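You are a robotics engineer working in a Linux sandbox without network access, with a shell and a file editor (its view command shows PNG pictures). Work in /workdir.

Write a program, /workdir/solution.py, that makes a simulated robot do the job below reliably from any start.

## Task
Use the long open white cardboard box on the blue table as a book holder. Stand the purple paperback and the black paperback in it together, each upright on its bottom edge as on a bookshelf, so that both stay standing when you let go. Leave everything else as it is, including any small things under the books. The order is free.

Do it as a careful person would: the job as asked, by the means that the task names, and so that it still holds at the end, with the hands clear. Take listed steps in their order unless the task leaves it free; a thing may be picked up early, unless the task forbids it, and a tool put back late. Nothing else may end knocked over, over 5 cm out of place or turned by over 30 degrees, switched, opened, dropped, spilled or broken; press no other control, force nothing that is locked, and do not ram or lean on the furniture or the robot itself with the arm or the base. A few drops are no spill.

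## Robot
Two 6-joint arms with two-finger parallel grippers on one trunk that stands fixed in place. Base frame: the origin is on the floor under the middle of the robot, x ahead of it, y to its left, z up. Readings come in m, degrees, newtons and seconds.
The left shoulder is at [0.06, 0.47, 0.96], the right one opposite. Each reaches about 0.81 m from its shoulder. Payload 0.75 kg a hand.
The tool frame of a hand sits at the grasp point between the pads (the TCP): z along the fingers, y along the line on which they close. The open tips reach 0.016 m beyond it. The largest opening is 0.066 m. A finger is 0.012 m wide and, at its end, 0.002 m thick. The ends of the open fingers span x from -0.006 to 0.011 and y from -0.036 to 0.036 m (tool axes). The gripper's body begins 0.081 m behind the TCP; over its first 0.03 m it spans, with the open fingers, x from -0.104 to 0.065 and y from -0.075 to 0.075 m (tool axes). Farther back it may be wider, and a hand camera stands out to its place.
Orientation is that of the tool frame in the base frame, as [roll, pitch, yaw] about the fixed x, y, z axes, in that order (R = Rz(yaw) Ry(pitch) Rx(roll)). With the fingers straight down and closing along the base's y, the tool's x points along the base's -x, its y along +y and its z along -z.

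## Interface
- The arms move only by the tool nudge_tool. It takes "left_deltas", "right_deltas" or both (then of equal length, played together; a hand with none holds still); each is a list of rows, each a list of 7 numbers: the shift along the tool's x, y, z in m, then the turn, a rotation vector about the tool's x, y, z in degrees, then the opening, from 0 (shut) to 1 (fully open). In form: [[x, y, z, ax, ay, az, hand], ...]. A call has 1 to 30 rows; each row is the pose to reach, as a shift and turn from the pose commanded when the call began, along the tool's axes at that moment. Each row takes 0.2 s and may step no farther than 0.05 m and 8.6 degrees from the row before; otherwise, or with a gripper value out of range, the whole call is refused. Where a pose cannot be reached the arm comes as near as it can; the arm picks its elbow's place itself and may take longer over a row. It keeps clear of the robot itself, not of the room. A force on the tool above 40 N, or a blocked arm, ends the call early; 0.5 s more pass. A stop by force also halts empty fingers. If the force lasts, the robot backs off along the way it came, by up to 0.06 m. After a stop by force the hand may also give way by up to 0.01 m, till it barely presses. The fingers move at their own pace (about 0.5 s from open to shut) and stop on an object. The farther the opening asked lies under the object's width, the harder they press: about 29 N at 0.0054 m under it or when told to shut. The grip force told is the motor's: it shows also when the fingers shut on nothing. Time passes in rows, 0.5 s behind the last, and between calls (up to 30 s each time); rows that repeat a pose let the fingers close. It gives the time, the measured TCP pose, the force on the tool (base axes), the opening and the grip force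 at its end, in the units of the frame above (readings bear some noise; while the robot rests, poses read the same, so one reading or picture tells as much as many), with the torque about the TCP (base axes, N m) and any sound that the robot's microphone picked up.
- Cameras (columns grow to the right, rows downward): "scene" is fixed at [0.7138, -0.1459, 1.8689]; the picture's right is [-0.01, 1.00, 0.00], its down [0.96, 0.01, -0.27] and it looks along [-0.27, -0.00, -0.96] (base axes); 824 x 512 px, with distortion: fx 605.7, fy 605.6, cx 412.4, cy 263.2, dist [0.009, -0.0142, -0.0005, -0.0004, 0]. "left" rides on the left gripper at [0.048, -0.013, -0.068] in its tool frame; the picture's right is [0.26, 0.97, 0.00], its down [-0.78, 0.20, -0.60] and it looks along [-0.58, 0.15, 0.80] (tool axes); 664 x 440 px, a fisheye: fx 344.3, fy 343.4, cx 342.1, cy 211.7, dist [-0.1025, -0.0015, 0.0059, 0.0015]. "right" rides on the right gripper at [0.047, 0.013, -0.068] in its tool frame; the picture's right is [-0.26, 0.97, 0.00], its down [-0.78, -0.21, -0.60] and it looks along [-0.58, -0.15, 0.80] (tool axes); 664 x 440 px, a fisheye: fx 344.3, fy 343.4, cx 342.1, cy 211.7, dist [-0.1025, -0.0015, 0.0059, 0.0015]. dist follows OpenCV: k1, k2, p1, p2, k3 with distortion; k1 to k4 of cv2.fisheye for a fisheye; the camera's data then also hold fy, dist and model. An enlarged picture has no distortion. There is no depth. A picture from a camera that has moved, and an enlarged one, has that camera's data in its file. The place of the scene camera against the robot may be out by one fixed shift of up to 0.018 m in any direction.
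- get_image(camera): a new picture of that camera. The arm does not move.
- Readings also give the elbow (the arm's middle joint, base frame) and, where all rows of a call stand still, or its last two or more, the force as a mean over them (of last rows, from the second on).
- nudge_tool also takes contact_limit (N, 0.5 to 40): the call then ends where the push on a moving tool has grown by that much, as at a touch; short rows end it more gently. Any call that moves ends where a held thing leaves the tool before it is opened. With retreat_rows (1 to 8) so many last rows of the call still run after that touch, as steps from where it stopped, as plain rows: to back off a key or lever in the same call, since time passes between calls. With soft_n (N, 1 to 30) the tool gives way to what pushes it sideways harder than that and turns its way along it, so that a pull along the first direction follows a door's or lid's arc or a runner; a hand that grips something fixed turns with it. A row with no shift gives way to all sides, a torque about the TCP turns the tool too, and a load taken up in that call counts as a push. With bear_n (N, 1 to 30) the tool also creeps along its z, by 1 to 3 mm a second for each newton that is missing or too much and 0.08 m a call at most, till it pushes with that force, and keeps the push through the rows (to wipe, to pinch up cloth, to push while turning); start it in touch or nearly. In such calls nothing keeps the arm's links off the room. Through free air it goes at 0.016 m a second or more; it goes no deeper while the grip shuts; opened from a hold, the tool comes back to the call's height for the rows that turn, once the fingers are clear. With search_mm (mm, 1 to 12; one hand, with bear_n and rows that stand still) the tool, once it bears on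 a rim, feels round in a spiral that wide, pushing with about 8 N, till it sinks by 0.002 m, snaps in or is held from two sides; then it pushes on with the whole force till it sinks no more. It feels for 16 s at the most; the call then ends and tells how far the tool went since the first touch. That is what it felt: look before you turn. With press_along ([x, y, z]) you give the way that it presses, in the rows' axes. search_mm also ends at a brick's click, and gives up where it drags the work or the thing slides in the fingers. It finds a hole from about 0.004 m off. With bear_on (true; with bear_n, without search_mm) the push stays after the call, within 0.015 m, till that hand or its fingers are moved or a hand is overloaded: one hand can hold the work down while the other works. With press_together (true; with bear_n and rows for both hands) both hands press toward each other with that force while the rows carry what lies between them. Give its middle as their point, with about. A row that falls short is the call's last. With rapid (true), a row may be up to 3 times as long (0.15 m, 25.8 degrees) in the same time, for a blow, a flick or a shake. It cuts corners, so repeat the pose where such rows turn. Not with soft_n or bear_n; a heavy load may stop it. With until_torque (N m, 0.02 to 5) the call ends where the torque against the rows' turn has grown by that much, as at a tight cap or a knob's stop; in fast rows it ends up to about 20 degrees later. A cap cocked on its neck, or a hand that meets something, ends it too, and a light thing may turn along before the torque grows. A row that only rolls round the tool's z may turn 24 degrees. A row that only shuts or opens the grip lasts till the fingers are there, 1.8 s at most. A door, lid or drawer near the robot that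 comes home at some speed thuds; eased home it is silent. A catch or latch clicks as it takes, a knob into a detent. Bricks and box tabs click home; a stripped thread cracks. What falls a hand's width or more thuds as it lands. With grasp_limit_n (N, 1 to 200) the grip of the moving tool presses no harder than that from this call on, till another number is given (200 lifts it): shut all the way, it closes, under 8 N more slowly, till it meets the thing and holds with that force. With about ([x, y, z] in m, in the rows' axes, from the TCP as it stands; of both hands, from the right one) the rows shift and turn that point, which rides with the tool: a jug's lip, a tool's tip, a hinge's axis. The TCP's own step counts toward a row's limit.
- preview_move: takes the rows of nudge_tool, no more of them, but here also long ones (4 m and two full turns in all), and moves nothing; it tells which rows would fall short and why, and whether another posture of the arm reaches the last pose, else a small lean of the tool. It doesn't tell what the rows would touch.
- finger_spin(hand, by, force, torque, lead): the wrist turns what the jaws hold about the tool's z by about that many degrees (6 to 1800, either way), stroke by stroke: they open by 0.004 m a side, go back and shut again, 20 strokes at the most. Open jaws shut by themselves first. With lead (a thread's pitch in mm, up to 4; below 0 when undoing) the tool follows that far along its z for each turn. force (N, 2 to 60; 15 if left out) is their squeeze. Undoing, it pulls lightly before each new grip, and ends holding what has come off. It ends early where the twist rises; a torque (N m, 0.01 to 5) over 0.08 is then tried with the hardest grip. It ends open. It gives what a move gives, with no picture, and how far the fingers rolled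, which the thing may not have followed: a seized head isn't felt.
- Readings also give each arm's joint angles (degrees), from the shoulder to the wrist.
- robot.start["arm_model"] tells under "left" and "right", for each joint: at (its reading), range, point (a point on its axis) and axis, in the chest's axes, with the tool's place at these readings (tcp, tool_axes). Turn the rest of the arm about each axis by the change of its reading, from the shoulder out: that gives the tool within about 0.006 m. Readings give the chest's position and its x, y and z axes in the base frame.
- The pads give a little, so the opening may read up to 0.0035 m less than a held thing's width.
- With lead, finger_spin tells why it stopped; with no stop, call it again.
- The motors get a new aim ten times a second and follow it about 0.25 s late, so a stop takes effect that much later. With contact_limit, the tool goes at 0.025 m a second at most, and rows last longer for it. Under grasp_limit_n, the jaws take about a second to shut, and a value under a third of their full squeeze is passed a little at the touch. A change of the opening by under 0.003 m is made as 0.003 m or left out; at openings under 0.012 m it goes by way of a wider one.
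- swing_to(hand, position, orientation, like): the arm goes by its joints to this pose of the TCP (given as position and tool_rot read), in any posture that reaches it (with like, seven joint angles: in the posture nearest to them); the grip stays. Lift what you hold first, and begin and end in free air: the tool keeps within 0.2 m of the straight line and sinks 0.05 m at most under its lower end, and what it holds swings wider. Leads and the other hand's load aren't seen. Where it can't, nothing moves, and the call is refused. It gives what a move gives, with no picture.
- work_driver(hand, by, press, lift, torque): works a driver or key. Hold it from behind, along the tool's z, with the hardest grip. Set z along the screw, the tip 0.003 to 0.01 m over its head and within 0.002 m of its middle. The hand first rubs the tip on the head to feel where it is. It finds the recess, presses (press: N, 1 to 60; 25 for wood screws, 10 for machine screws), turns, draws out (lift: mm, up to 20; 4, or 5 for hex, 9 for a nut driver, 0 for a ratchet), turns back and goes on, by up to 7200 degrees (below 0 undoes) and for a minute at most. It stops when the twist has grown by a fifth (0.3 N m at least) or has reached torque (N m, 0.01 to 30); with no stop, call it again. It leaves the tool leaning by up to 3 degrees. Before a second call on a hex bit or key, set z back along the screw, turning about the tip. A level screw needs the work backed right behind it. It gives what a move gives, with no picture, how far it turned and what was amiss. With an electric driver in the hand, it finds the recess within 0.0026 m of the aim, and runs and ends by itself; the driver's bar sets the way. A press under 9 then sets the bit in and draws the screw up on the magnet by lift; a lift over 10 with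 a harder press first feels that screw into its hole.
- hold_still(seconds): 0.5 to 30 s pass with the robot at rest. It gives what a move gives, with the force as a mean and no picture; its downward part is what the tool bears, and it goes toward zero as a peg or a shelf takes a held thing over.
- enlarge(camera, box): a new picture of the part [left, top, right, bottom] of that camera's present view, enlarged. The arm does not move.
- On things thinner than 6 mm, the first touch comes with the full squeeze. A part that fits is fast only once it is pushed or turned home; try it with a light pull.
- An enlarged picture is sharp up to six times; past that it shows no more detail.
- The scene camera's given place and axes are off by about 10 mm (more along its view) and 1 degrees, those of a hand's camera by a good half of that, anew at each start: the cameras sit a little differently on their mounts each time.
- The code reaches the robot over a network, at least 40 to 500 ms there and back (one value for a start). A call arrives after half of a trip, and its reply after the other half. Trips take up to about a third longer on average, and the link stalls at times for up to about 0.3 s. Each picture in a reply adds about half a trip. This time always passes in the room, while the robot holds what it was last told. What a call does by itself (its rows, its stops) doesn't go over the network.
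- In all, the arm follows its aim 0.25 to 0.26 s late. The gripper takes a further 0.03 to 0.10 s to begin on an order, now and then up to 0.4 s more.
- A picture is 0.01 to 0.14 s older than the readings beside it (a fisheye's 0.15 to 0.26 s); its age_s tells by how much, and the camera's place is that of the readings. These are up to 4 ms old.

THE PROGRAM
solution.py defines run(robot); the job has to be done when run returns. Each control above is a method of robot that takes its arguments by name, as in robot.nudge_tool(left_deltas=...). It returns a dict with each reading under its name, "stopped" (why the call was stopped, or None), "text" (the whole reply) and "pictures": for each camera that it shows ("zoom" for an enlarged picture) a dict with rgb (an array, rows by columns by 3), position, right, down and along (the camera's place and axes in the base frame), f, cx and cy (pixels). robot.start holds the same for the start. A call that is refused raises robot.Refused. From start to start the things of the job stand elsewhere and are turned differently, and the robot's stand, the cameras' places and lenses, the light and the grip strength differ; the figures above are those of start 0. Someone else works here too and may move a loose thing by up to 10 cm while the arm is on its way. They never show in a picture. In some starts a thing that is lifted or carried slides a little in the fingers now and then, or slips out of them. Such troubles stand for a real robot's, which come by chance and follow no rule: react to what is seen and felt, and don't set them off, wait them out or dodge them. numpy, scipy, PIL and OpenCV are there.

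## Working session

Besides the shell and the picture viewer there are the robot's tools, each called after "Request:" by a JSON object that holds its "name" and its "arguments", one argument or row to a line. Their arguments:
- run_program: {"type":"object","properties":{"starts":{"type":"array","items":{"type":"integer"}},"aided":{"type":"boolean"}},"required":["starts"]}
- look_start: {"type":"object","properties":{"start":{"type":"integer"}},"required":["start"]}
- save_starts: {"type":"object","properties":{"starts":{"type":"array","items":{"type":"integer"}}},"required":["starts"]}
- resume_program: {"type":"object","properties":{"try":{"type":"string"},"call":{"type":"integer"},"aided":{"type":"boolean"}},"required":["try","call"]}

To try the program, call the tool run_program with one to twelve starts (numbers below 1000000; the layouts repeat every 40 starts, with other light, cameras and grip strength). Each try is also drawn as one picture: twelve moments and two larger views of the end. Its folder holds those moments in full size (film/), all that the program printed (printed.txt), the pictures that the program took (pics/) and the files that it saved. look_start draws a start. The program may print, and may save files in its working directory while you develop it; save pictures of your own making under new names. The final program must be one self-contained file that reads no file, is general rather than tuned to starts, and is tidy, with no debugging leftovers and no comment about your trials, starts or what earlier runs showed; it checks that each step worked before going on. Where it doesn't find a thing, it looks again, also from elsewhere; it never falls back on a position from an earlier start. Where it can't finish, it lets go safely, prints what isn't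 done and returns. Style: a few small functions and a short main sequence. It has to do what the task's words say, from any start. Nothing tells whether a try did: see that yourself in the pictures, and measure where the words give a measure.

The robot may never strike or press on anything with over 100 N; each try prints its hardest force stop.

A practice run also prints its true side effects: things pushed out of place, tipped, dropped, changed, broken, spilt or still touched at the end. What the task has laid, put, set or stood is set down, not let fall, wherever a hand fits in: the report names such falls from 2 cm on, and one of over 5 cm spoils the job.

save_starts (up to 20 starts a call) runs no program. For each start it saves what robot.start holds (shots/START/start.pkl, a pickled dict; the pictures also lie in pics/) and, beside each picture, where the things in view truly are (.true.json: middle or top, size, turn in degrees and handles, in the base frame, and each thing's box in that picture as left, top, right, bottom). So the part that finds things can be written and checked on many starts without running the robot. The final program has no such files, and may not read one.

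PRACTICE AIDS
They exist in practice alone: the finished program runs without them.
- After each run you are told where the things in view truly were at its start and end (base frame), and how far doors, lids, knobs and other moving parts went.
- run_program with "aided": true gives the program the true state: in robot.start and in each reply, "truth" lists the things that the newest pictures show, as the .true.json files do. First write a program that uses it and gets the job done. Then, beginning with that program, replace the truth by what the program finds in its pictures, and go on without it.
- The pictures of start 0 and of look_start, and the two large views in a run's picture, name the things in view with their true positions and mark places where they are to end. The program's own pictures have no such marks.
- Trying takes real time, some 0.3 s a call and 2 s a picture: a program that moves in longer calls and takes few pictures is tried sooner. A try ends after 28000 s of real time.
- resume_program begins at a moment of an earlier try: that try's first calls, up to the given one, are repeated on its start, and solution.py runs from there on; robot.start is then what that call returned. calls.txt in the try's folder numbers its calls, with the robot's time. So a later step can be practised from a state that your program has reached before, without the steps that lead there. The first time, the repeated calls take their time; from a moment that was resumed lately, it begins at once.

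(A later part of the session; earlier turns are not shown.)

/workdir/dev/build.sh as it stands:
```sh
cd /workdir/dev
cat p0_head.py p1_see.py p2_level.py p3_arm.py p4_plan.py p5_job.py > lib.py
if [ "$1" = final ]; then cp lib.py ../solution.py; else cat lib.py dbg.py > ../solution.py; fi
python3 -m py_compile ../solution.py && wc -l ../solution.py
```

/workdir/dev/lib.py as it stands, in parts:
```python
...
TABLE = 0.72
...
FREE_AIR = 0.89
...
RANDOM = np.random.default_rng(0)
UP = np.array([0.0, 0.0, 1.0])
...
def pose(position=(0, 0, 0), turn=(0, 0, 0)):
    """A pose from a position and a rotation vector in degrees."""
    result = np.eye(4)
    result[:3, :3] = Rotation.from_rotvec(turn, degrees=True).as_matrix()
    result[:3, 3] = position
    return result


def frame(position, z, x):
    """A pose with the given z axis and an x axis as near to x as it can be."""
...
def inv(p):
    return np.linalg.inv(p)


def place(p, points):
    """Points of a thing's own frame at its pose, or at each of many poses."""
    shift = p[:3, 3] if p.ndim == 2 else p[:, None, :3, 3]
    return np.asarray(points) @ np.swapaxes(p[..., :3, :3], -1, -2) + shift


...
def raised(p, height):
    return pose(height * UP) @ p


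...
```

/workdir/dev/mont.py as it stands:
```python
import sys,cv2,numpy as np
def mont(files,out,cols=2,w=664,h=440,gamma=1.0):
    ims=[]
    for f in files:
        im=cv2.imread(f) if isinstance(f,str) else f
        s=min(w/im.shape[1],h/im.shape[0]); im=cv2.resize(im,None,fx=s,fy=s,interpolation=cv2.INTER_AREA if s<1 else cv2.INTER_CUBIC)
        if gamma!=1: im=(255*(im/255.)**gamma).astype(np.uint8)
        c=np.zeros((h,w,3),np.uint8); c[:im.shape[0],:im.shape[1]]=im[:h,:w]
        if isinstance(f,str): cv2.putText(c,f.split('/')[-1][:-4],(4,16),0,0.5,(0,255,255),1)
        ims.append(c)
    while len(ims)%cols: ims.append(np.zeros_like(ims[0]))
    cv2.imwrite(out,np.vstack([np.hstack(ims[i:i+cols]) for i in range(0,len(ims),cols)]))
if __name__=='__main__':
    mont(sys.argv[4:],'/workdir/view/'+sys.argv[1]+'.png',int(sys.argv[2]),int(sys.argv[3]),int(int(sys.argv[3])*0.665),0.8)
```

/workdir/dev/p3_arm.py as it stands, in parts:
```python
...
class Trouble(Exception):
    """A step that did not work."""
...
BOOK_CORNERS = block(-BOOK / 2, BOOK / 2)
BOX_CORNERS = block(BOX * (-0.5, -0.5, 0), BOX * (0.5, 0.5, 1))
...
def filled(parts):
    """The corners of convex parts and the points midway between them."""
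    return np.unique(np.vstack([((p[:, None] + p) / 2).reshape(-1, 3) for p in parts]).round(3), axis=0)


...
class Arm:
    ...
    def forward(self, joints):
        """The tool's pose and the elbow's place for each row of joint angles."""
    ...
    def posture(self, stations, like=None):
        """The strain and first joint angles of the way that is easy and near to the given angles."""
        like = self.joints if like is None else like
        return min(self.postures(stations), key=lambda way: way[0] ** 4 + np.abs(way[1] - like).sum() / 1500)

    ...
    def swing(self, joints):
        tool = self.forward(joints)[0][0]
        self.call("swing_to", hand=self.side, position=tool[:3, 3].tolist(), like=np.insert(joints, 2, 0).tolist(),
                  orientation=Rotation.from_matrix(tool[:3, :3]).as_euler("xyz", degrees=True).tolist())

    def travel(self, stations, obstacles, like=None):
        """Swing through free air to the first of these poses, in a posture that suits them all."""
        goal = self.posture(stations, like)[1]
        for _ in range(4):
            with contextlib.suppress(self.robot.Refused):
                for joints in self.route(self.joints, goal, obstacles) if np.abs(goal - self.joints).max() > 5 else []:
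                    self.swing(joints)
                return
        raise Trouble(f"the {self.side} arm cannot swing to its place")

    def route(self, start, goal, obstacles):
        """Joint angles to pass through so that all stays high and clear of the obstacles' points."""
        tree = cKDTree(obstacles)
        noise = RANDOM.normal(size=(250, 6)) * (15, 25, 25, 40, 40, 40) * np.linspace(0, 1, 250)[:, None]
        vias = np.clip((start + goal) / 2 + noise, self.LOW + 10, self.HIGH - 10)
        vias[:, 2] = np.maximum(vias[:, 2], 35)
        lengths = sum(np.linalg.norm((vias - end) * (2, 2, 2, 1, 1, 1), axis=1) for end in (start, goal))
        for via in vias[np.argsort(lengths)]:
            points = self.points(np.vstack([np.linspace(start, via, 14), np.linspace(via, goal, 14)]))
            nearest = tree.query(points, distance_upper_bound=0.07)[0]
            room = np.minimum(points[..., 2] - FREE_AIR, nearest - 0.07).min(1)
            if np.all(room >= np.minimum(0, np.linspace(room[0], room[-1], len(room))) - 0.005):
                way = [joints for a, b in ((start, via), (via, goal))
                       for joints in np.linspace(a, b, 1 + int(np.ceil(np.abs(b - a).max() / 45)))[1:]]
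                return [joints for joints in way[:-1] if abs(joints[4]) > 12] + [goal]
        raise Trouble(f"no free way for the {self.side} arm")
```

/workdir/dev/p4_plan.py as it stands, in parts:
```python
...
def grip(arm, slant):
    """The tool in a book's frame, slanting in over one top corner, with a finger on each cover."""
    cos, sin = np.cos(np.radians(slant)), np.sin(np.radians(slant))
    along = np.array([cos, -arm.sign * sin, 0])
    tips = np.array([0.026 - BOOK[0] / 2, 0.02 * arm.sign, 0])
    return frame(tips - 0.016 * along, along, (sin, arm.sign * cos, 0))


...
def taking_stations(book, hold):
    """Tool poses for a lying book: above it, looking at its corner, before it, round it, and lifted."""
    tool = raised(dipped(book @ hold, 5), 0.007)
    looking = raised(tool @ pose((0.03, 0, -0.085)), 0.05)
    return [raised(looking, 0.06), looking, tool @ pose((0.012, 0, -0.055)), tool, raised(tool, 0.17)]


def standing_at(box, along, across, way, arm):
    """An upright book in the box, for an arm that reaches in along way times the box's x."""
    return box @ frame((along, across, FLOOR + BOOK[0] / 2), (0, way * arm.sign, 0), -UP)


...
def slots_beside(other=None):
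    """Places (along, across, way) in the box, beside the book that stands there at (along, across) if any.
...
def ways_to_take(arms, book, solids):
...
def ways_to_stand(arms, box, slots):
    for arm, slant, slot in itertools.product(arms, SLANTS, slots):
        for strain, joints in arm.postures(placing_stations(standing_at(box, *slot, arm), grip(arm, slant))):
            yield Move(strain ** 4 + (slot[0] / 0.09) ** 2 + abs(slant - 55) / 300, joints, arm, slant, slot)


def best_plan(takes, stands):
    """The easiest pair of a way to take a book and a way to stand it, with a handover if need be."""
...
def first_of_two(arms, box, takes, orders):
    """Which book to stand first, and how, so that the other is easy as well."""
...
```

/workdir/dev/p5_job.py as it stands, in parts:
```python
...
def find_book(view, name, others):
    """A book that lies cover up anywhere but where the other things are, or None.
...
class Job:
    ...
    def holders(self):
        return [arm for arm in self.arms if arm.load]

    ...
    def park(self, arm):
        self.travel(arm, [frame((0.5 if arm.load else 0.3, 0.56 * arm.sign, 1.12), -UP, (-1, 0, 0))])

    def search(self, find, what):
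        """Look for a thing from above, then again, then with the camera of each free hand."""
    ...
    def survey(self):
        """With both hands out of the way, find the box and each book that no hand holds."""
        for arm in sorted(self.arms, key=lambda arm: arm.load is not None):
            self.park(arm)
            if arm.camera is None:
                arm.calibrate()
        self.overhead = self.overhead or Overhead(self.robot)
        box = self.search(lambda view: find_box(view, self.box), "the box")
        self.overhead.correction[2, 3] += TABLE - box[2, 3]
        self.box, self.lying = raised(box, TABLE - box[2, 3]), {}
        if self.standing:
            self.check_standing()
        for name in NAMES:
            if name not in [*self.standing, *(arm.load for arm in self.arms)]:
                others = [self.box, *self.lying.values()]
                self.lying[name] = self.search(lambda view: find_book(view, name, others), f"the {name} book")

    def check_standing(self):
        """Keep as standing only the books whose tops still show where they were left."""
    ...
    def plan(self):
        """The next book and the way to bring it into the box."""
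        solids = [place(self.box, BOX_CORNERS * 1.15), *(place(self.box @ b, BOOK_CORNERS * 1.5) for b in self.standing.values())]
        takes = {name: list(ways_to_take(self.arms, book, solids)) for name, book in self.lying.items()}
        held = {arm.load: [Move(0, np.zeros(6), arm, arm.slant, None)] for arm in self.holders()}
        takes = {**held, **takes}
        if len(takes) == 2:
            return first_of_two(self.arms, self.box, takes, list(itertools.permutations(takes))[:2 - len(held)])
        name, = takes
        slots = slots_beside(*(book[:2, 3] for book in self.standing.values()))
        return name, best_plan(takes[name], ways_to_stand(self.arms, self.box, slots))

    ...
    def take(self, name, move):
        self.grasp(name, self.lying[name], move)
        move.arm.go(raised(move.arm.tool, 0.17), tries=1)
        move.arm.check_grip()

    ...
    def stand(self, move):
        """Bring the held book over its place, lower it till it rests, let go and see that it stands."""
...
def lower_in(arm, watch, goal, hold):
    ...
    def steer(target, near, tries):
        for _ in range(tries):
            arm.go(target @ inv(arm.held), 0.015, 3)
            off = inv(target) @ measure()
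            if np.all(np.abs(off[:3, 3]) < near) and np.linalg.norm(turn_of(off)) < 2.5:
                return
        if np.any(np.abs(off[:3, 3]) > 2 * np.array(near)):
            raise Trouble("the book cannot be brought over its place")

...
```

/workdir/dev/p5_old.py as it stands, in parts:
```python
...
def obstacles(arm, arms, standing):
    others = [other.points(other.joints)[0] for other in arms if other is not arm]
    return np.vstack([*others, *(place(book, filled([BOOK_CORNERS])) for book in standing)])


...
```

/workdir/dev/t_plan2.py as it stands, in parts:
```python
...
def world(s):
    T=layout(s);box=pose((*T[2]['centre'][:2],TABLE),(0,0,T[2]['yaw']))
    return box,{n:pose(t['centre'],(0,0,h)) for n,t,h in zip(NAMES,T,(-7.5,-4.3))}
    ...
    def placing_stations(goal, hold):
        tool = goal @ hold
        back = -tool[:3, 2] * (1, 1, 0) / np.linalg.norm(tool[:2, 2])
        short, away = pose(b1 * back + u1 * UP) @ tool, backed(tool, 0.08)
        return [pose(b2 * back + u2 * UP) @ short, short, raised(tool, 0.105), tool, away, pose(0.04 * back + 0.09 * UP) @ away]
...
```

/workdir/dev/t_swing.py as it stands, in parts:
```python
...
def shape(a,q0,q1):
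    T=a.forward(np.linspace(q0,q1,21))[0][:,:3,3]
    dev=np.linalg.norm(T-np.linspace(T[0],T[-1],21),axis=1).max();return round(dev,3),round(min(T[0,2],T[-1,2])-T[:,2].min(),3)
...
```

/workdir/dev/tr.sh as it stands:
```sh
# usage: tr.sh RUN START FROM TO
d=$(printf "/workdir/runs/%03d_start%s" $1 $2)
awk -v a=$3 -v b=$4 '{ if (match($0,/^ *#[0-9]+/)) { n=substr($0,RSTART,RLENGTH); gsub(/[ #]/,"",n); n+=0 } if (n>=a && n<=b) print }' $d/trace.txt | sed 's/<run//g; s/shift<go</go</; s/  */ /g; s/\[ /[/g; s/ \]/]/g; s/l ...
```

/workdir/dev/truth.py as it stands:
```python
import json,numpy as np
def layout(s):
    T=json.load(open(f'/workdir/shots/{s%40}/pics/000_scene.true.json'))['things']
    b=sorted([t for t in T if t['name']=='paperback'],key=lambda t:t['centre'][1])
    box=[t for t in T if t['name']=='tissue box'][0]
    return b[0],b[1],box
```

```bash
cd /workdir/dev; python3 - <<'E'
s=open('p3_arm.py').read()
old=s[s.index('    def travel(self, stations'):]
s=s.replace(old,'''    def travel(self, stations, obstacles, like=None):
        """Swing through free air to the first of these poses, in a posture that suits them all."""
        goal = self.posture(stations, like)[1]
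        if np.abs(goal - self.joints).max() < 5:
            return
        for step in (35, 20, 12, 8):
            way = self.route(self.joints, goal, cKDTree(obstacles))
            gone = np.append(0, np.abs(np.diff(way, axis=0)).max(1).cumsum())
            with contextlib.suppress(self.robot.Refused):
                for mark in np.linspace(0, gone[-1], 2 + int(gone[-1] / step))[1:]:
                    self.swing(np.array([np.interp(mark, gone, angles) for angles in way.T]))
                return
        raise Trouble(f"the {self.side} arm cannot swing to its place")

    def lever(self, joints):
        """For each row of joint angles, the lever with which the held book's weight turns it between the pads."""
        if not self.load:
            return np.zeros(len(joints))
        tools = self.forward(joints)[0]
        return np.abs(tools[:, 2, :3] @ np.cross(self.held[:3, 3] - 0.008 * UP, (0, 1, 0)))

    def crowding(self, ways, obstacles):
        """For each way, how much too low or too near to the obstacles it comes, beyond what its ends do."""
        points = self.points(ways.reshape(-1, 6))
        nearest = obstacles.query(points, distance_upper_bound=0.07)[0]
        room = np.minimum(points[..., 2] - FREE_AIR, nearest - 0.07).min(1).reshape(ways.shape[:2]).T
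        return np.maximum(0, np.minimum(0, np.linspace(room[0], room[-1], len(room))) - 0.005 - room).max(0)

    def route(self, start, goal, obstacles):
        """A short way in joint angles that stays high and clear, and on which a held book hangs well."""
        line = np.linspace(start, goal, 21)
        waves, best = np.sin(np.outer(np.linspace(0, np.pi, len(line)), (1, 2))), np.zeros((2, 6))
        for spread in (0, 1, 0.7, 0.5, 0.3, 0.2):
            sizes = np.linspace(0, spread, 100 if spread else 1)[:, None, None]
            bends = best + sizes * RANDOM.normal(size=(len(sizes), 2, 6)) * np.outer((1, 0.5), (15, 25, 25, 45, 40, 45))
            ways = np.clip(line + waves @ bends, np.minimum(line, self.LOW + (10, 10, 35, 10, 10, 10)), np.maximum(line, self.HIGH - 10))
            crowding = self.crowding(ways, obstacles)
            twist = np.maximum(0, self.lever(ways.reshape(-1, 6)).reshape(ways.shape[:2]).max(1) - 0.03)
            lengths = np.linalg.norm(np.diff(ways, axis=1) * (2, 2, 2, 1, 1, 1), axis=2).sum(1)
            choice = np.argmin(lengths / 1e4 + twist + 10 * crowding + (crowding > 0))
            best = bends[choice]
            if not spread and crowding[0] == twist[0] == 0:
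                break
        if crowding[choice] > 0:
            raise Trouble(f"no free way for the {self.side} arm")
        return ways[choice]
''')
open('p3_arm.py','w').write(s)
s=open('p5_job.py').read()
s=s.replace('''        self.travel(arm, [frame((0.5 if arm.load else 0.3, 0.56 * arm.sign, 1.12), -UP, (-1, 0, 0))])
''','''        """Bring a hand to its own side, out of the overhead view; a held book lies level there."""
        empty = frame((0.3, 0.56 * arm.sign, 1.12), -UP, (-1, 0, 0))
        self.travel(arm, [pose((0.52, 0.38 * arm.sign, 1.03)) @ inv(grip(arm, arm.slant)) @ grip(arm, arm.slant) @ grip(arm, arm.slant) if arm.load else empty])
'''.replace("@ inv(grip(arm, arm.slant)) @ grip(arm, arm.slant) @ grip(arm, arm.slant)","@ inv(arm.held)"))
s=s.replace('''        self.box, self.lying = raised(box, TABLE - box[2, 3]), {}
        if self.standing:
            self.check_standing()
        for name in NAMES:
            if name not in [*self.standing, *(arm.load for arm in self.arms)]:
                others = [self.box, *self.lying.values()]
                self.lying[name] = self.search(lambda view: find_book(view, name, others), f"the {name} book")
''','''        self.box = raised(box, TABLE - box[2, 3])
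        if self.standing:
            self.check_standing()
        if not self.holders():
            self.lying = {}
            for name in (name for name in NAMES if name not in self.standing):
                others = [self.box, *self.lying.values()]
                self.lying[name] = self.search(lambda view: find_book(view, name, others), f"the {name} book")
''')
s=s.replace('"""With both hands out of the way, find the box and each book that no hand holds."""','"""With both hands out of the way, find the box and, unless one is held, the books."""')
s=s.replace('''        takes = {**held, **takes}
''','''        takes = {**held, **takes, **held}
''')
open('p5_job.py','w').write(s)
E
sh build.sh; cat > t_route.py <<'E'
from t_plan2 import *
import time
def job(s):
    box,B=world(s);solids=[place(box,BOX_CORNERS*1.15)]
    takes={n:list(ways_to_take(arms,B[n],solids)) for n in NAMES};name,p=first_of_two(arms,box,takes,list(itertools.permutations(takes)))
    q=best_plan(takes[NAMES[name=='purple']],ways_to_stand(arms,box,slots_beside(p.stand.slot)));out=[]
    for k,pl in enumerate((p,q)):
        a=pl.stand.arm;hold=grip(a,pl.stand.slant);a.load='x';a.held=inv(hold);t=time.time()
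        if pl.take.arm is a: like=pl.take.joints
        else: like=a.posture(taking_stations(pose((.55,0,1.03)),hold),pl.stand.joints)[1]
        st,q0=a.posture([pose((0.52,0.38*a.sign,1.03))@hold],like)
        q1=a.posture(placing_stations(standing_at(box,*pl.stand.slot,a),hold),q0)[1]
        obs=place(standing_at(box,*p.stand.slot,p.stand.arm),filled([BOOK_CORNERS])) if k else np.array([[9,9,9.]])
        try: w=a.route(q0,q1,cKDTree(obs));out.append('%s%d %.1f line %d -> %d len %d/%d %.0fs'%(a.side[0],pl.stand.slant,st,1000*a.lever(np.linspace(q0,q1,21)).max(),1000*a.lever(w).max(),np.abs(np.diff(w,axis=0)).max(1).sum(),np.abs(q1-q0).max(),time.time()-t))
        except Trouble as e: out.append(str(e))
        a.load=None
    return '%d %s'%(s,' | '.join(out))
if __name__=='__main__': print('\n'.join(Pool(2).map(job,range(40),1)))
E
OMP_NUM_THREADS=1 python3 t_route.py
```

```text
1137 ../solution.py
0 l60 0.2 line 31 -> 29 len 149/149 0s | r75 0.0 line 49 -> 29 len 228/228 0s
1 l60 0.0 line 58 -> 26 len 175/152 0s | l60 0.2 line 68 -> 29 len 211/206 0s
2 l75 0.0 line 64 -> 30 len 242/156 0s | l60 0.0 line 67 -> 30 len 204/130 0s
3 r75 0.0 line 55 -> 29 len 223/223 0s | r60 0.2 line 26 -> 26 len 128/128 0s
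4 r60 0.0 line 65 -> 29 len 205/205 0s | l60 0.0 line 61 -> 28 len 218/218 0s
5 l45 0.0 line 72 -> 28 len 225/133 0s | l45 0.0 line 36 -> 29 len 122/122 0s
6 r60 0.0 line 58 -> 30 len 225/152 0s | l75 0.0 line 49 -> 29 len 172/160 0s
7 r60 0.2 line 67 -> 28 len 208/204 0s | r60 0.0 line 51 -> 28 len 185/155 0s
8 l75 0.0 line 64 -> 28 len 282/186 0s | l45 0.0 line 34 -> 29 len 125/125 0s
9 l75 0.0 line 58 -> 30 len 229/229 0s | l60 0.0 line 65 -> 31 len 178/139 0s
10 l45 0.0 line 71 -> 28 len 217/118 0s | l45 0.0 line 38 -> 29 len 125/125 0s
11 r60 0.2 line 30 -> 29 len 140/140 0s | r60 0.0 line 56 -> 29 len 208/153 0s
12 l60 0.2 line 68 -> 29 len 212/204 0s | l60 0.0 line 51 -> 29 len 171/155 0s
13 l60 0.2 line 29 -> 29 len 146/146 0s | r60 0.2 line 33 -> 29 len 144/144 0s
14 r60 0.0 line 58 -> 26 len 196/151 0s | r75 0.0 line 53 -> 29 len 173/160 0s
15 l60 0.2 line 26 -> 26 len 159/159 0s | l60 0.2 line 26 -> 26 len 156/156 0s
16 r45 0.0 line 72 -> 29 len 225/120 0s | r45 0.0 line 38 -> 27 len 124/124 0s
17 r75 0.0 line 49 -> 29 len 218/218 0s | r75 0.0 line 49 -> 30 len 229/229 0s
18 l60 0.0 line 64 -> 29 len 205/142 0s | l60 0.2 line 32 -> 29 len 138/138 0s
19 r60 0.0 line 63 -> 29 len 165/144 0s | r60 0.2 line 32 -> 29 len 141/141 0s
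20 l45 0.0 line 72 -> 28 len 205/120 0s | l45 0.0 line 38 -> 27 len 126/124 0s
21 l45 0.0 line 36 -> 28 len 126/126 0s | l45 0.0 line 37 -> 29 len 124/124 0s
22 r60 0.2 line 67 -> 29 len 208/208 0s | l60 0.0 line 56 -> 26 len 195/154 0s
23 r45 0.0 line 73 -> 27 len 205/155 0s | r75 0.0 line 64 -> 30 len 262/182 0s
24 l75 0.0 line 54 -> 28 len 225/225 0s | l60 0.2 line 26 -> 26 len 166/166 0s
25 l75 0.0 line 47 -> 30 len 168/160 0s | r60 0.0 line 56 -> 29 len 261/154 0s
26 r45 0.0 line 72 -> 26 len 215/126 0s | r75 0.0 line 56 -> 27 len 237/237 0s
27 l60 0.2 line 30 -> 29 len 140/140 0s | l60 0.0 line 55 -> 27 len 181/154 0s
28 r75 0.0 line 44 -> 31 len 187/160 0s | l75 0.0 line 59 -> 29 len 226/163 0s
29 r60 0.2 line 30 -> 28 len 134/134 0s | r60 0.0 line 57 -> 27 len 194/153 0s
30 l60 0.2 line 31 -> 29 len 130/130 0s | l60 0.0 line 59 -> 26 len 181/151 0s
31 l60 0.2 line 26 -> 26 len 158/158 0s | r75 0.0 line 47 -> 29 len 227/227 0s
32 l75 0.0 line 52 -> 29 len 224/224 0s | l75 0.8 line 27 -> 27 len 139/139 0s
33 l60 0.2 line 65 -> 29 len 206/206 0s | l60 0.0 line 54 -> 26 len 174/154 0s
34 r60 0.2 line 26 -> 26 len 127/127 0s | r45 0.0 line 29 -> 29 len 128/128 0s
35 r75 0.8 line 27 -> 27 len 130/130 0s | r75 0.0 line 63 -> 30 len 250/185 0s
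36 r60 0.0 line 69 -> 28 len 187/187 0s | r75 0.0 line 65 -> 38 len 263/187 0s
37 r60 0.2 line 26 -> 26 len 168/168 0s | r60 0.2 line 26 -> 26 len 169/169 0s
38 r60 0.2 line 64 -> 29 len 206/206 0s | r60 0.0 line 55 -> 26 len 159/154 0s
39 l75 0.0 line 55 -> 28 len 224/224 0s | l60 0.2 line 26 -> 26 len 170/170 0s
```

Request:
{"name": "run_program", "arguments": {
  "starts": [3,23,24,25,29,30,31,32],
  "aided": true
}}

```text
start 3: the program ran to its end; ended at 290 s after 193 calls; force stops 0; side effects: none; picture: runs/017_start3/film.png
truly, at the start (base frame, m): paperback middle [0.551, -0.188, 0.799], turned 88.0 degrees; tissue box middle [0.562, 0.077, 0.756], turned -115.0 degrees; paperback middle [0.55, 0.307, 0.799], turned 88.0 degrees; soap box middle [0.55, 0.3, 0.771], turned -180.0 degrees; power bank middle [0.55, 0.3, 0.746], turned -180.0 degrees; wallet middle [0.55, 0.3, 0.729], turned -180.0 degrees
truly, at the end (base frame, m): paperback middle [0.536, 0.057, 0.812], turned -25.0 degrees; tissue box middle [0.562, 0.077, 0.756], turned -115.0 degrees; paperback middle [0.586, 0.076, 0.812], turned -24.0 degrees
truly, parts that move: back right wheel turns from 0 (shut) to 360 (open) degrees: 0 at the start, 0 to 0 on the way, 0 at the end; back right castor turns from 0 (shut) to 360 (open) degrees: -2.2 at the start, -2.2 to -2.2 on the way, -2.2 at the end; lid inner wheel turns from 0 (shut) to 360 (open) degrees: 0 at the start, 0 to 0 on the way, 0 at the end; lid inner castor turns from 0 (shut) to 360 (open) degrees: 1.9 at the start, 1.9 to 1.9 on the way, 1.9 at the end; back left wheel turns from 0 (shut) to 360 (open) degrees: -0 at the start, -0 to -0 on the way, -0 at the end; back left castor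 turns from 0 (shut) to 360 (open) degrees: 2.2 at the start, 2.2 to 2.2 on the way, 2.2 at the end
Both books stand in the box.

start 23: the program ran to its end; ended at 286 s after 196 calls; force stops 0; side effects: none; picture: runs/017_start23/film.png
truly, at the start (base frame, m): paperback middle [0.551, -0.288, 0.799], turned 88.0 degrees; tissue box middle [0.5, -0.041, 0.756], turned -126.0 degrees; paperback middle [0.55, 0.207, 0.799], turned 88.0 degrees; power bank middle [0.55, 0.2, 0.746], turned -180.0 degrees; wallet middle [0.55, 0.2, 0.729], turned 180.0 degrees; back left wheel middle [0.728, 0.149, 0.754], turned to -0.0 degrees (shut 0.0, open 360.0); back left castor middle [0.748, 0.139, 0.754], turned to 2.2 degrees (shut 0.0, open 360.0)
truly, at the end (base frame, m): paperback middle [0.466, -0.042, 0.812], turned -36.0 degrees; tissue box middle [0.5, -0.041, 0.756], turned -126.0 degrees; paperback middle [0.53, -0.045, 0.812], turned -37.0 degrees
truly, parts that move: back left wheel turns from 0 (shut) to 360 (open) degrees: -0 at the start, -0 to -0 on the way, -0 at the end; back left castor turns from 0 (shut) to 360 (open) degrees: 2.2 at the start, 2.2 to 2.2 on the way, 2.2 at the end; back right wheel turns from 0 (shut) to 360 (open) degrees: 0 at the start, 0 to 0 on the way, 0 at the end; lid inner wheel turns from 0 (shut) to 360 (open) degrees: 0 at the start, 0 to 0 on the way, 0 at the end; lid inner castor turns from 0 (shut) to 360 (open) degrees: 1.9 at the start, 1.9 to 1.9 on the way, 1.9 at the end; lid outer wheel turns from 0 (shut) to 360 (open) degrees: -0 at the start, -0 to -0 on the way, -0 at the end; back right castor turns from 0 (shut) to 360 (open) degrees: -2.2 at the start, -2.2 to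 -2.2 on the way, -2.2 at the end
refused after 146
Both books stand in the box.

start 24: the program ran to its end; ended at 508 s after 337 calls; force stops 0; side effects: none; picture: runs/017_start24/film.png
truly, at the start (base frame, m): paperback middle [0.551, -0.238, 0.799], turned 88.0 degrees; tissue box middle [0.553, -0.034, 0.756], turned -67.0 degrees; paperback middle [0.55, 0.257, 0.799], turned 88.0 degrees; power bank middle [0.55, 0.25, 0.746], turned -180.0 degrees; wallet middle [0.55, 0.25, 0.729], turned 180.0 degrees; back left wheel middle [0.728, 0.199, 0.754], turned to -0.0 degrees (shut 0.0, open 360.0); back left castor middle [0.748, 0.189, 0.754], turned to 2.2 degrees (shut 0.0, open 360.0)
truly, at the end (base frame, m): paperback middle [0.536, -0.02, 0.812], turned 23.0 degrees; tissue box middle [0.561, -0.03, 0.756], turned -69.0 degrees; paperback middle [0.595, -0.036, 0.812], turned 20.0 degrees; soap box middle [0.55, -0.25, 0.771], turned 180.0 degrees; soap box middle [0.55, -0.25, 0.737], turned 180.0 degrees
truly, parts that move: back left wheel turns from 0 (shut) to 360 (open) degrees: -0 at the start, -0 to -0 on the way, -0 at the end; back left castor turns from 0 (shut) to 360 (open) degrees: 2.2 at the start, 2.2 to 2.2 on the way, 2.2 at the end; back right wheel turns from 0 (shut) to 360 (open) degrees: 0 at the start, 0 to 0 on the way, 0 at the end; back right castor turns from 0 (shut) to 360 (open) degrees: -2.2 at the start, -2.2 to -2.2 on the way, -2.2 at the end; lid inner wheel turns from 0 (shut) to 360 (open) degrees: 0 at the start, 0 to 0 on the way, 0 at the end; lid inner castor turns from 0 (shut) to 360 (open) degrees: 1.9 at the start, 1.9 to 1.9 on the way, 1.9 at the end
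TROUBLE #187 the left hand's camera does not show the book where it should be see_close<grasp<take<fetch
TROUBLE #212 the left hand's camera does not show the book where it should be see_close<grasp<take<fetch
TROUBLE #235 the right hand's camera does not show the book where it should be see_close<grasp<take<fetch
TROUBLE #255 the right hand's camera does not show the book where it should be see_close<grasp<take<fetch
TROUBLE #287 the right hand does not hold the book check_grip<grasp<take<fetch
TROUBLE #308 the right hand's camera does not show the book where it should be see_close<grasp<take<fetch
TROUBLE #328 the right hand's camera does not show the book where it should be see_close<grasp<take<fetch
Not done: the purple book does not stand in the box, the black book does not stand in the box

start 25: the program ran to its end; ended at 291 s after 187 calls; force stops 0; side effects: none; picture: runs/017_start25/film.png
truly, at the start (base frame, m): paperback middle [0.501, -0.188, 0.799], turned 88.0 degrees; tissue box middle [0.469, 0.024, 0.756], turned 16.0 degrees; paperback middle [0.5, 0.307, 0.799], turned 88.0 degrees; soap box middle [0.5, 0.3, 0.771], turned 180.0 degrees; power bank middle [0.5, 0.3, 0.746], turned -180.0 degrees; wallet middle [0.5, 0.3, 0.729], turned 180.0 degrees; soap box middle [0.5, -0.2, 0.737], turned 180.0 degrees; back left wheel middle [0.678, 0.249, 0.754], turned to -0.0 degrees (shut 0.0, open 360.0); back left castor middle [0.698, 0.239, 0.754], turned to 2.2 degrees (shut 0.0, open 360.0)
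truly, at the end (base frame, m): paperback middle [0.462, 0.046, 0.812], turned -76.0 degrees; tissue box middle [0.469, 0.024, 0.756], turned 16.0 degrees; paperback middle [0.508, 0.009, 0.812], turned -75.0 degrees
truly, parts that move: back left wheel turns from 0 (shut) to 360 (open) degrees: -0 at the start, -0 to -0 on the way, -0 at the end; back left castor turns from 0 (shut) to 360 (open) degrees: 2.2 at the start, 2.2 to 2.2 on the way, 2.2 at the end; back right wheel turns from 0 (shut) to 360 (open) degrees: 0 at the start, 0 to 0 on the way, 0 at the end; back right castor turns from 0 (shut) to 360 (open) degrees: -2.2 at the start, -2.2 to -2.2 on the way, -2.2 at the end; lid inner wheel turns from 0 (shut) to 360 (open) degrees: 0 at the start, 0 to 0 on the way, 0 at the end; lid inner castor turns from 0 (shut) to 360 (open) degrees: 1.9 at the start, 1.9 to 1.9 on the way, 1.9 at the end
Both books stand in the box.

start 29: the program ran to its end; ended at 248 s after 170 calls; force stops 0; side effects: none; picture: runs/017_start29/film.png
truly, at the start (base frame, m): paperback middle [0.551, -0.288, 0.799], turned 88.0 degrees; tissue box middle [0.542, -0.131, 0.756], turned 11.0 degrees; paperback middle [0.55, 0.207, 0.799], turned 88.0 degrees; power bank middle [0.55, 0.2, 0.746], turned -180.0 degrees; wallet middle [0.55, 0.2, 0.729], turned 180.0 degrees; back left wheel middle [0.728, 0.149, 0.754], turned to -0.0 degrees (shut 0.0, open 360.0)
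truly, at the end (base frame, m): paperback middle [0.548, -0.117, 0.812], turned -81.0 degrees; tissue box middle [0.542, -0.131, 0.756], turned 11.0 degrees; paperback middle [0.577, -0.159, 0.812], turned -80.0 degrees
truly, parts that move: back left wheel turns from 0 (shut) to 360 (open) degrees: -0 at the start, -0 to -0 on the way, -0 at the end; back left castor turns from 0 (shut) to 360 (open) degrees: 2.2 at the start, 2.2 to 2.2 on the way, 2.2 at the end; back right wheel turns from 0 (shut) to 360 (open) degrees: 0 at the start, 0 to 0 on the way, 0 at the end; lid inner wheel turns from 0 (shut) to 360 (open) degrees: 0 at the start, 0 to 0 on the way, 0 at the end; lid inner castor turns from 0 (shut) to 360 (open) degrees: 1.9 at the start, 1.9 to 1.9 on the way, 1.9 at the end; lid outer wheel turns from 0 (shut) to 360 (open) degrees: -0 at the start, -0 to -0 on the way, -0 at the end; back right castor turns from 0 (shut) to 360 (open) degrees: -2.2 at the start, -2.2 to -2.2 on the way, -2.2 at the end
Both books stand in the box.

start 30: the program ran to its end; ended at 299 s after 172 calls; force stops 0; side effects: none; picture: runs/017_start30/film.png
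truly, at the start (base frame, m): paperback middle [0.501, -0.238, 0.799], turned 88.0 degrees; tissue box middle [0.45, -0.015, 0.756], turned -29.0 degrees; paperback middle [0.5, 0.257, 0.799], turned 88.0 degrees; soap box middle [0.5, 0.25, 0.771], turned 180.0 degrees; soap box middle [0.5, -0.25, 0.771], turned 180.0 degrees; power bank middle [0.5, 0.25, 0.746], turned -180.0 degrees; soap box middle [0.5, -0.25, 0.737], turned 180.0 degrees; wallet middle [0.5, 0.25, 0.729], turned 180.0 degrees; back left wheel middle [0.678, 0.199, 0.754], turned to -0.0 degrees (shut 0.0, open 360.0); back left castor middle [0.698, 0.189, 0.754], turned to 2.2 degrees (shut 0.0, open 360.0)
truly, at the end (base frame, m): paperback middle [0.479, -0.004, 0.812], turned 61.0 degrees; tissue box middle [0.45, -0.015, 0.756], turned -29.0 degrees; paperback middle [0.43, -0.036, 0.812], turned 61.0 degrees
truly, parts that move: back left wheel turns from 0 (shut) to 360 (open) degrees: -0 at the start, -0 to -0 on the way, -0 at the end; back left castor turns from 0 (shut) to 360 (open) degrees: 2.2 at the start, 2.2 to 2.2 on the way, 2.2 at the end; back right wheel turns from 0 (shut) to 360 (open) degrees: 0 at the start, 0 to 0 on the way, 0 at the end; back right castor turns from 0 (shut) to 360 (open) degrees: -2.2 at the start, -2.2 to -2.2 on the way, -2.2 at the end; lid inner wheel turns from 0 (shut) to 360 (open) degrees: 0 at the start, 0 to 0 on the way, 0 at the end
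Both books stand in the box.

start 31: the program ran to its end; ended at 292 s after 205 calls; force stops 0; side effects: none; picture: runs/017_start31/film.png
truly, at the start (base frame, m): paperback middle [0.601, -0.288, 0.799], turned 88.0 degrees; tissue box middle [0.509, -0.062, 0.756], turned -76.0 degrees; paperback middle [0.6, 0.207, 0.799], turned 88.0 degrees; power bank middle [0.6, 0.2, 0.746], turned -180.0 degrees; wallet middle [0.6, 0.2, 0.729], turned 180.0 degrees; back left wheel middle [0.778, 0.149, 0.754], turned to -0.0 degrees (shut 0.0, open 360.0)
truly, at the end (base frame, m): paperback middle [0.488, -0.082, 0.812], turned 12.0 degrees; tissue box middle [0.509, -0.062, 0.756], turned -76.0 degrees; paperback middle [0.529, -0.041, 0.812], turned 14.0 degrees
truly, parts that move: back left wheel turns from 0 (shut) to 360 (open) degrees: -0 at the start, -0 to -0 on the way, -0 at the end; lid inner wheel turns from 0 (shut) to 360 (open) degrees: 0 at the start, 0 to 0 on the way, 0 at the end; lid inner castor turns from 0 (shut) to 360 (open) degrees: 1.9 at the start, 1.9 to 1.9 on the way, 1.9 at the end; back right wheel turns from 0 (shut) to 360 (open) degrees: 0 at the start, 0 to 0 on the way, 0 at the end; back right castor turns from 0 (shut) to 360 (open) degrees: -2.2 at the start, -2.2 to -2.2 on the way, -2.2 at the end; lid outer wheel turns from 0 (shut) to 360 (open) degrees: -0 at the start, -0 to -0 on the way, -0 at the end; back left castor turns from 0 (shut) to 360 (open) degrees: 2.2 at the start, 2.2 to 2.2 on the way, 2.2 at the end
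TROUBLE #133 the book has caught on something lower_in<stand
Both books stand in the box.

start 32: the program ran to its end; ended at 289 s after 191 calls; force stops 0; side effects: none; picture: runs/017_start32/film.png
truly, at the start (base frame, m): paperback middle [0.601, -0.288, 0.799], turned 88.0 degrees; tissue box middle [0.592, -0.034, 0.756], turned -83.0 degrees; paperback middle [0.6, 0.207, 0.799], turned 88.0 degrees; power bank middle [0.6, 0.2, 0.746], turned -180.0 degrees; wallet middle [0.6, 0.2, 0.729], turned -180.0 degrees
truly, at the end (base frame, m): paperback middle [0.571, -0.036, 0.812], turned 9.0 degrees; tissue box middle [0.592, -0.034, 0.756], turned -83.0 degrees; paperback middle [0.622, -0.001, 0.812], turned 9.0 degrees
truly, parts that move: back left wheel turns from 0 (shut) to 360 (open) degrees: -0 at the start, -0 to -0 on the way, -0 at the end; back left castor turns from 0 (shut) to 360 (open) degrees: 2.2 at the start, 2.2 to 2.2 on the way, 2.2 at the end; back right wheel turns from 0 (shut) to 360 (open) degrees: 0 at the start, 0 to 0 on the way, 0 at the end; back right castor turns from 0 (shut) to 360 (open) degrees: -2.2 at the start, -2.2 to -2.2 on the way, -2.2 at the end; lid inner wheel turns from 0 (shut) to 360 (open) degrees: 0 at the start, 0 to 0 on the way, 0 at the end; lid outer wheel turns from 0 (shut) to 360 (open) degrees: -0 at the start, -0 to -0 on the way, -0 at the end; lid inner castor turns from 0 (shut) to 360 (open) degrees: 1.9 at the start, 1.9 to 1.9 on the way, 1.9 at the end
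Both books stand in the box.
```

```bash
cd /workdir/dev; grep -E "PLAN|SURVEY|SEEN|TROUBLE|check_standing" ../runs/017_start24/trace.txt | cut -c1-170 | sed 's/  */ /g' | head -34; echo; sh tr.sh 17 31 118 133 170 | grep -v "^ fit both\|fit_upright<both\|fit_upright<see\|^#.*left\|^#.*right"
```

```text
SURVEY box [ 0.549 -0.019 0.72 ] -66 {'purple': (array([ 0.547, -0.225, 0.8 ]), -8), 'black': (array([0.545, 0.273, 0.794]), -4)} {}
PLAN black left 60 left 60 [0.018 0.025 1. ] 0.33
SURVEY box [ 0.549 -0.019 0.72 ] -66 {'purple': (array([ 0.547, -0.225, 0.8 ]), -8), 'black': (array([0.545, 0.273, 0.794]), -4)} {}
PLAN black left 60 left 60 [0.018 0.025 1. ] 0.25
SEEN #44 at [-96. 26. 340.] lean [-2.9 0.2] err [ 2. -0. -1.] true tilt 4 foot 245
SEEN #47 at [-80. 26. 316.] lean [0.4 0.6] err [ 3. -0. 5.] true tilt 1 foot 218
SEEN #52 at [ 20. 23. 186.] lean [-2.2 -1.5] err [ 5. -3. 2.] true tilt 1 foot 91
SEEN #55 at [ 15. 25. 195.] lean [-0.2 -1.7] err [ 4. -3. -1.] true tilt 2 foot 103
SEEN #58 at [ 17. 26. 172.] lean [-1.4 -1.5] err [ 3. -2. 0.] true tilt 1 foot 80
SEEN #63 at [18. 28. 92.] lean [-0.5 0.1] err [-0. -0. -0.] true tilt 1 foot 0
SEEN #69 at [20. 28. 92.] lean [-0.1 -0.6] err [ 2. -2. 0.] true tilt 0 foot 0
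 fit fit_upright<check_standing book share 0.80 n148 at [ 0.583 -0.025 0.812] h112.4 lean(y,z) [-0.2 -0.7] step [1. 0. 1.] [ 1.2 0.1 -0.1]
SURVEY box [ 0.549 -0.019 0.72 ] -66 {'purple': (array([ 0.547, -0.225, 0.799]), -8)} {'black': array([0.02 , 0.028, 0.092])}
PLAN purple right 60 left 60 [-0.015 -0.022 1. ] 1.1
 fit fit_upright<check_standing book share 0.79 n148 at [ 0.583 -0.026 0.811] h112.3 lean(y,z) [-0.2 -0.7] step [1. 0. 1.] [ 1.2 0.1 -0.1]
SURVEY box [ 0.549 -0.019 0.72 ] -66 {'purple': (array([ 0.547, -0.225, 0.799]), -8)} {'black': array([0.02 , 0.028, 0.092])}
PLAN purple left 60 left 60 [-0.015 -0.022 1. ] 0.23
SEEN #137 at [-134. -21. 333.] lean [-2.8 -0.6] err [2. 0. 0.] true tilt 3 foot 239
SEEN #140 at [-112. -21. 313.] lean [ 0.2 -0.1] err [ 3. -1. 1.] true tilt 0 foot 220
SEEN #143 at [ -6. -30. 199.] lean [-2. -1.8] err [11. -8. 3.] true tilt 0 foot 104
SEEN #148 at [-25. -15. 186.] lean [0.8 1. ] err [4. 0. 1.] true tilt 3 foot 90
SEEN #153 at [-12. -23. 211.] lean [0.4 1.1] err [6. 1. 5.] true tilt 2 foot 113
SEEN #157 at [-14. -22. 199.] lean [-0. 0.] err [7. 2. 6.] true tilt 1 foot 100
SEEN #160 at [-14. -20. 132.] lean [-0.3 0.5] err [6. 2. 4.] true tilt 1 foot 35
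SEEN #164 at [-13. -19. 95.] lean [-0.7 0. ] err [5. 1. 3.] true tilt 0 foot 0
SEEN #170 at [-15. -20. 94.] lean [-0.9 -0.8] err [ 3. -0. 2.] true tilt 0 foot 0
 fit fit_upright<check_standing book share 0.00 n107 at [0.301 0.609 0.812] h-179.4 lean(y,z) [-0.1 -0.6] step [0. 0. 0.] [-0. -0. -0.]
 fit fit_upright<check_standing book share 0.27 n148 at [0.276 0.548 0.807] h179.4 lean(y,z) [-0.9 -0.6] step [ 8. -9. -13.] [ 2.8 -0.1 0.1]
SURVEY box [0.282 0.58 0.72 ] 1 {'purple': (array([ 0.573, -0.062, 0.801]), -67), 'black': (array([0.328, 0.037, 0.816]), 1)} {}
PLAN black left 30 left 30 [ 0.018 -0.025 1. ] 1.27
TROUBLE #187 the left hand's camera does not show the book where it should be
SURVEY box [0.281 0.581 0.72 ] 0 {'purple': (array([ 0.573, -0.062, 0.803]), -68), 'black': (array([0.327, 0.037, 0.816]), 1)} {}
PLAN black left 30 left 30 [ 0.018 -0.025 1. ] 1.25
TROUBLE #212 the left hand's camera does not show the book where it should be

 #118 t163 r go<steer<lower_in p[0.516 -0.21 1.08] q[8 33 66 73 93 -102] F[24 5 -2] w0.0216 
 #119 t164 r go<steer<lower_in p[0.516 -0.213 1.078] q[8 33 66 73 93 -102] F[25 5 -3] w0.0216 
#121 scene pap[0.512 -0.181 1.013] y14 t2 f0.923 tis[0.509 -0.062 0.756] y-76 t0 f0.720 pap[0.528 -0.041 0.812] y14 t0 f0.723
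SEEN #121 at [124. -27. 310.] lean [-0.7 1.4] err [8. -1. 17.] true tilt 2 foot 200
 #122 t169 r go<steer<lower_in p[0.486 -0.115 0.984] q[20 37 76 76 79 -115] F[-3 -2 1] w0.0216 
 #123 t170 r go<steer<lower_in p[0.489 -0.113 0.96] q[20 40 76 78 79 -115] F[-17 -8 0] w0.0216 
 #124 t171 r go<steer<lower_in p[0.49 -0.112 0.962] q[20 41 76 78 79 -115] F[-16 -7 -1] w0.0216 
#126 scene pap[0.487 -0.08 0.898] y13 t2 f0.807 tis[0.509 -0.062 0.756] y-76 t0 f0.720 pap[0.528 -0.041 0.812] y14 t0 f0.723
SEEN #126 at [20. -31. 192.] lean [0.7 -1.9] err [8. -5. 14.] true tilt 2 foot 84
 #127 t178 r lower<lower_in<stand p[0.492 -0.11 0.899] q[20 48 76 80 77 -123] F[0 -1 3] w0.0216 
#129 scene pap[0.489 -0.077 0.835] y13 t3 f0.744 tis[0.509 -0.062 0.756] y-76 t0 f0.720 pap[0.528 -0.041 0.812] y14 t0 f0.723
SEEN #129 at [19. -27. 130.] lean [0.4 -0.7] err [10. -4. 15.] true tilt 3 foot 21
 #130 t183 r lower<set_down<lower_in<stand p[0.492 -0.109 0.878] q[20 50 76 81 77 -125] F[-13 -6 8] w0.0216 
 #131 t187 r lower<set_down<lower_in<stand p[0.493 -0.108 0.878] q[20 50 76 81 77 -125] F[-13 -6 7] w0.0216 
#133 scene pap[0.489 -0.076 0.814] y13 t2 f0.723 tis[0.509 -0.062 0.756] y-76 t0 f0.720 pap[0.528 -0.041 0.812] y14 t0 f0.723
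SEEN #133 at [18. -27. 109.] lean [-0.1 -1.2] err [10. -4. 15.] true tilt 2 foot 0
Trouble: the book has caught on something.
TROUBLE #133 the book has caught on something
```

```bash
cd /workdir/dev; sh tr.sh 17 31 100 117 170 | grep -v "^ #\|^#" ; sh tr.sh 17 31 132 133 170 | grep -v "^ #\|^#"; grep -E "^#(10[0-9]|11[0-9]) " ../runs/017_start31/trace.txt | cut -c1-12 | paste -s; grep SEEN ../runs/017_start*/trace.txt | python3 -c "
import sys,re,numpy as np,collections
E=collections.defaultdict(list)
for l in sys.stdin:
    m=re.search(r'start(\d+).*err \[(.*?)\]',l)
    if m: E[m[1]].append(np.array(m[2].split(),float))
for k,v in E.items(): print(k,np.abs(v).max(0),np.round(np.mean(v,0)))"
```

```text
 fit fit_upright<check_standing 0.81 n148 at [0.529 -0.029 0.815] h104.6 lean [-0.5 -0.5] step [0. -2. 1.] [0.8 0.1 0.]
SURVEY box [0.51 -0.047 0.72] -76 {'purple': (array([0.6 , -0.276, 0.801]), -8)} {'black': array([-0.015, 0.021, 0.095])}
PLAN purple right 75 right 75 [0.02 -0.029 -1.] 0.47
 fit fit_box<__init__ box share 0.75 n260 at [0.511 -0.047 0.72] h-76.4 lean [0. -0.] step [0. 1. -0.] [-0. -0. -0.]
 fit fit_box<__init__ box share 0.75 n211 at [0.513 -0.062 0.712] h-76.0 lean [-2.5 1.1] step [15. -1. -8.] [1.1 2.5 0.3]
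 fit fit_upright<see 0.72 n205 at [0.511 -0.155 0.987] h102.5 lean [1.3 -2.7] step [31. 16. -1.] [1.1 1.8 1.8]
 fit both<see 0.88 n251 at [0.514 -0.143 1.039] h102.6 lean [0.3 -2.6] step [-22. 26. 4.] [1.1 1.7 0.8]
 fit fit_upright<both 0.55 n211 at [0.516 -0.161 1.039] h102.4 lean [0.8 -2.8] step [0. -18. -2.] [0.1 0.1 0.4]
 fit both<see 0.87 n251 at [0.514 -0.143 1.039] h102.6 lean [0.8 -2.9] step [-52. 12. 3.] [-0. 0.2 -0.5]
 fit fit_upright<both 0.57 n227 at [0.518 -0.16 1.038] h102.1 lean [1.1 -2.9] step [0. -17. 1.] [0.5 -0. 0.3]
SEEN #117 at [111. -19. 319.] lean [1.1 -2.9] err [3. -2. 18.] true tilt 3 foot 207
 fit fit_upright<see 0.61 n129 at [0.488 -0.07 0.826] h103.5 lean [0.3 -2.1] step [3. 1. -2.] [0.4 0.9 -0.7]
 fit both<see 0.77 n153 at [0.488 -0.071 0.83] h104.3 lean [-0.1 -0.9] step [-1. -0. -2.] [-0.5 -0.4 -1.2]
 fit fit_upright<both 0.59 n119 at [0.49 -0.071 0.829] h104.2 lean [-0.1 -1.1] step [1. -1. 2.] [0.1 0.2 -0.]
 fit both<see 0.77 n146 at [0.488 -0.071 0.83] h104.2 lean [-0.1 -1.] step [-4. -1. -0.] [-0.8 -1.1 -0.4]
 fit fit_upright<both 0.59 n119 at [0.489 -0.071 0.829] h104.1 lean [-0.1 -1.2] step [1. -0. 1.] [0.1 0.2 -0.]
SEEN #133 at [18. -27. 109.] lean [-0.1 -1.2] err [10. -4. 15.] true tilt 2 foot 0
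Trouble: the book has caught on something.
TROUBLE #133 the book has caught on something
#101 scene p	#102 scene p	#106 scene p	#107 left pa	#116 left pa	#117 scene p
23 [1. 4. 6.] [-0. -2.  1.]
24 [11.  8.  6.] [ 4. -1.  2.]
25 [4. 3. 4.] [ 2.  1. -2.]
29 [2. 3. 6.] [ 1.  2. -3.]
3 [5. 9. 5.] [-2.  2.  3.]
30 [4. 4. 4.] [-1.  0.  2.]
31 [10.  7. 18.] [ 4. -3.  9.]
32 [ 9.  2. 12.] [6. 0. 6.]
```

```bash
cd /workdir/dev; python3 show.py 3 560 17.31:106,107,116,117,132,133
```

```text
(no output)
```

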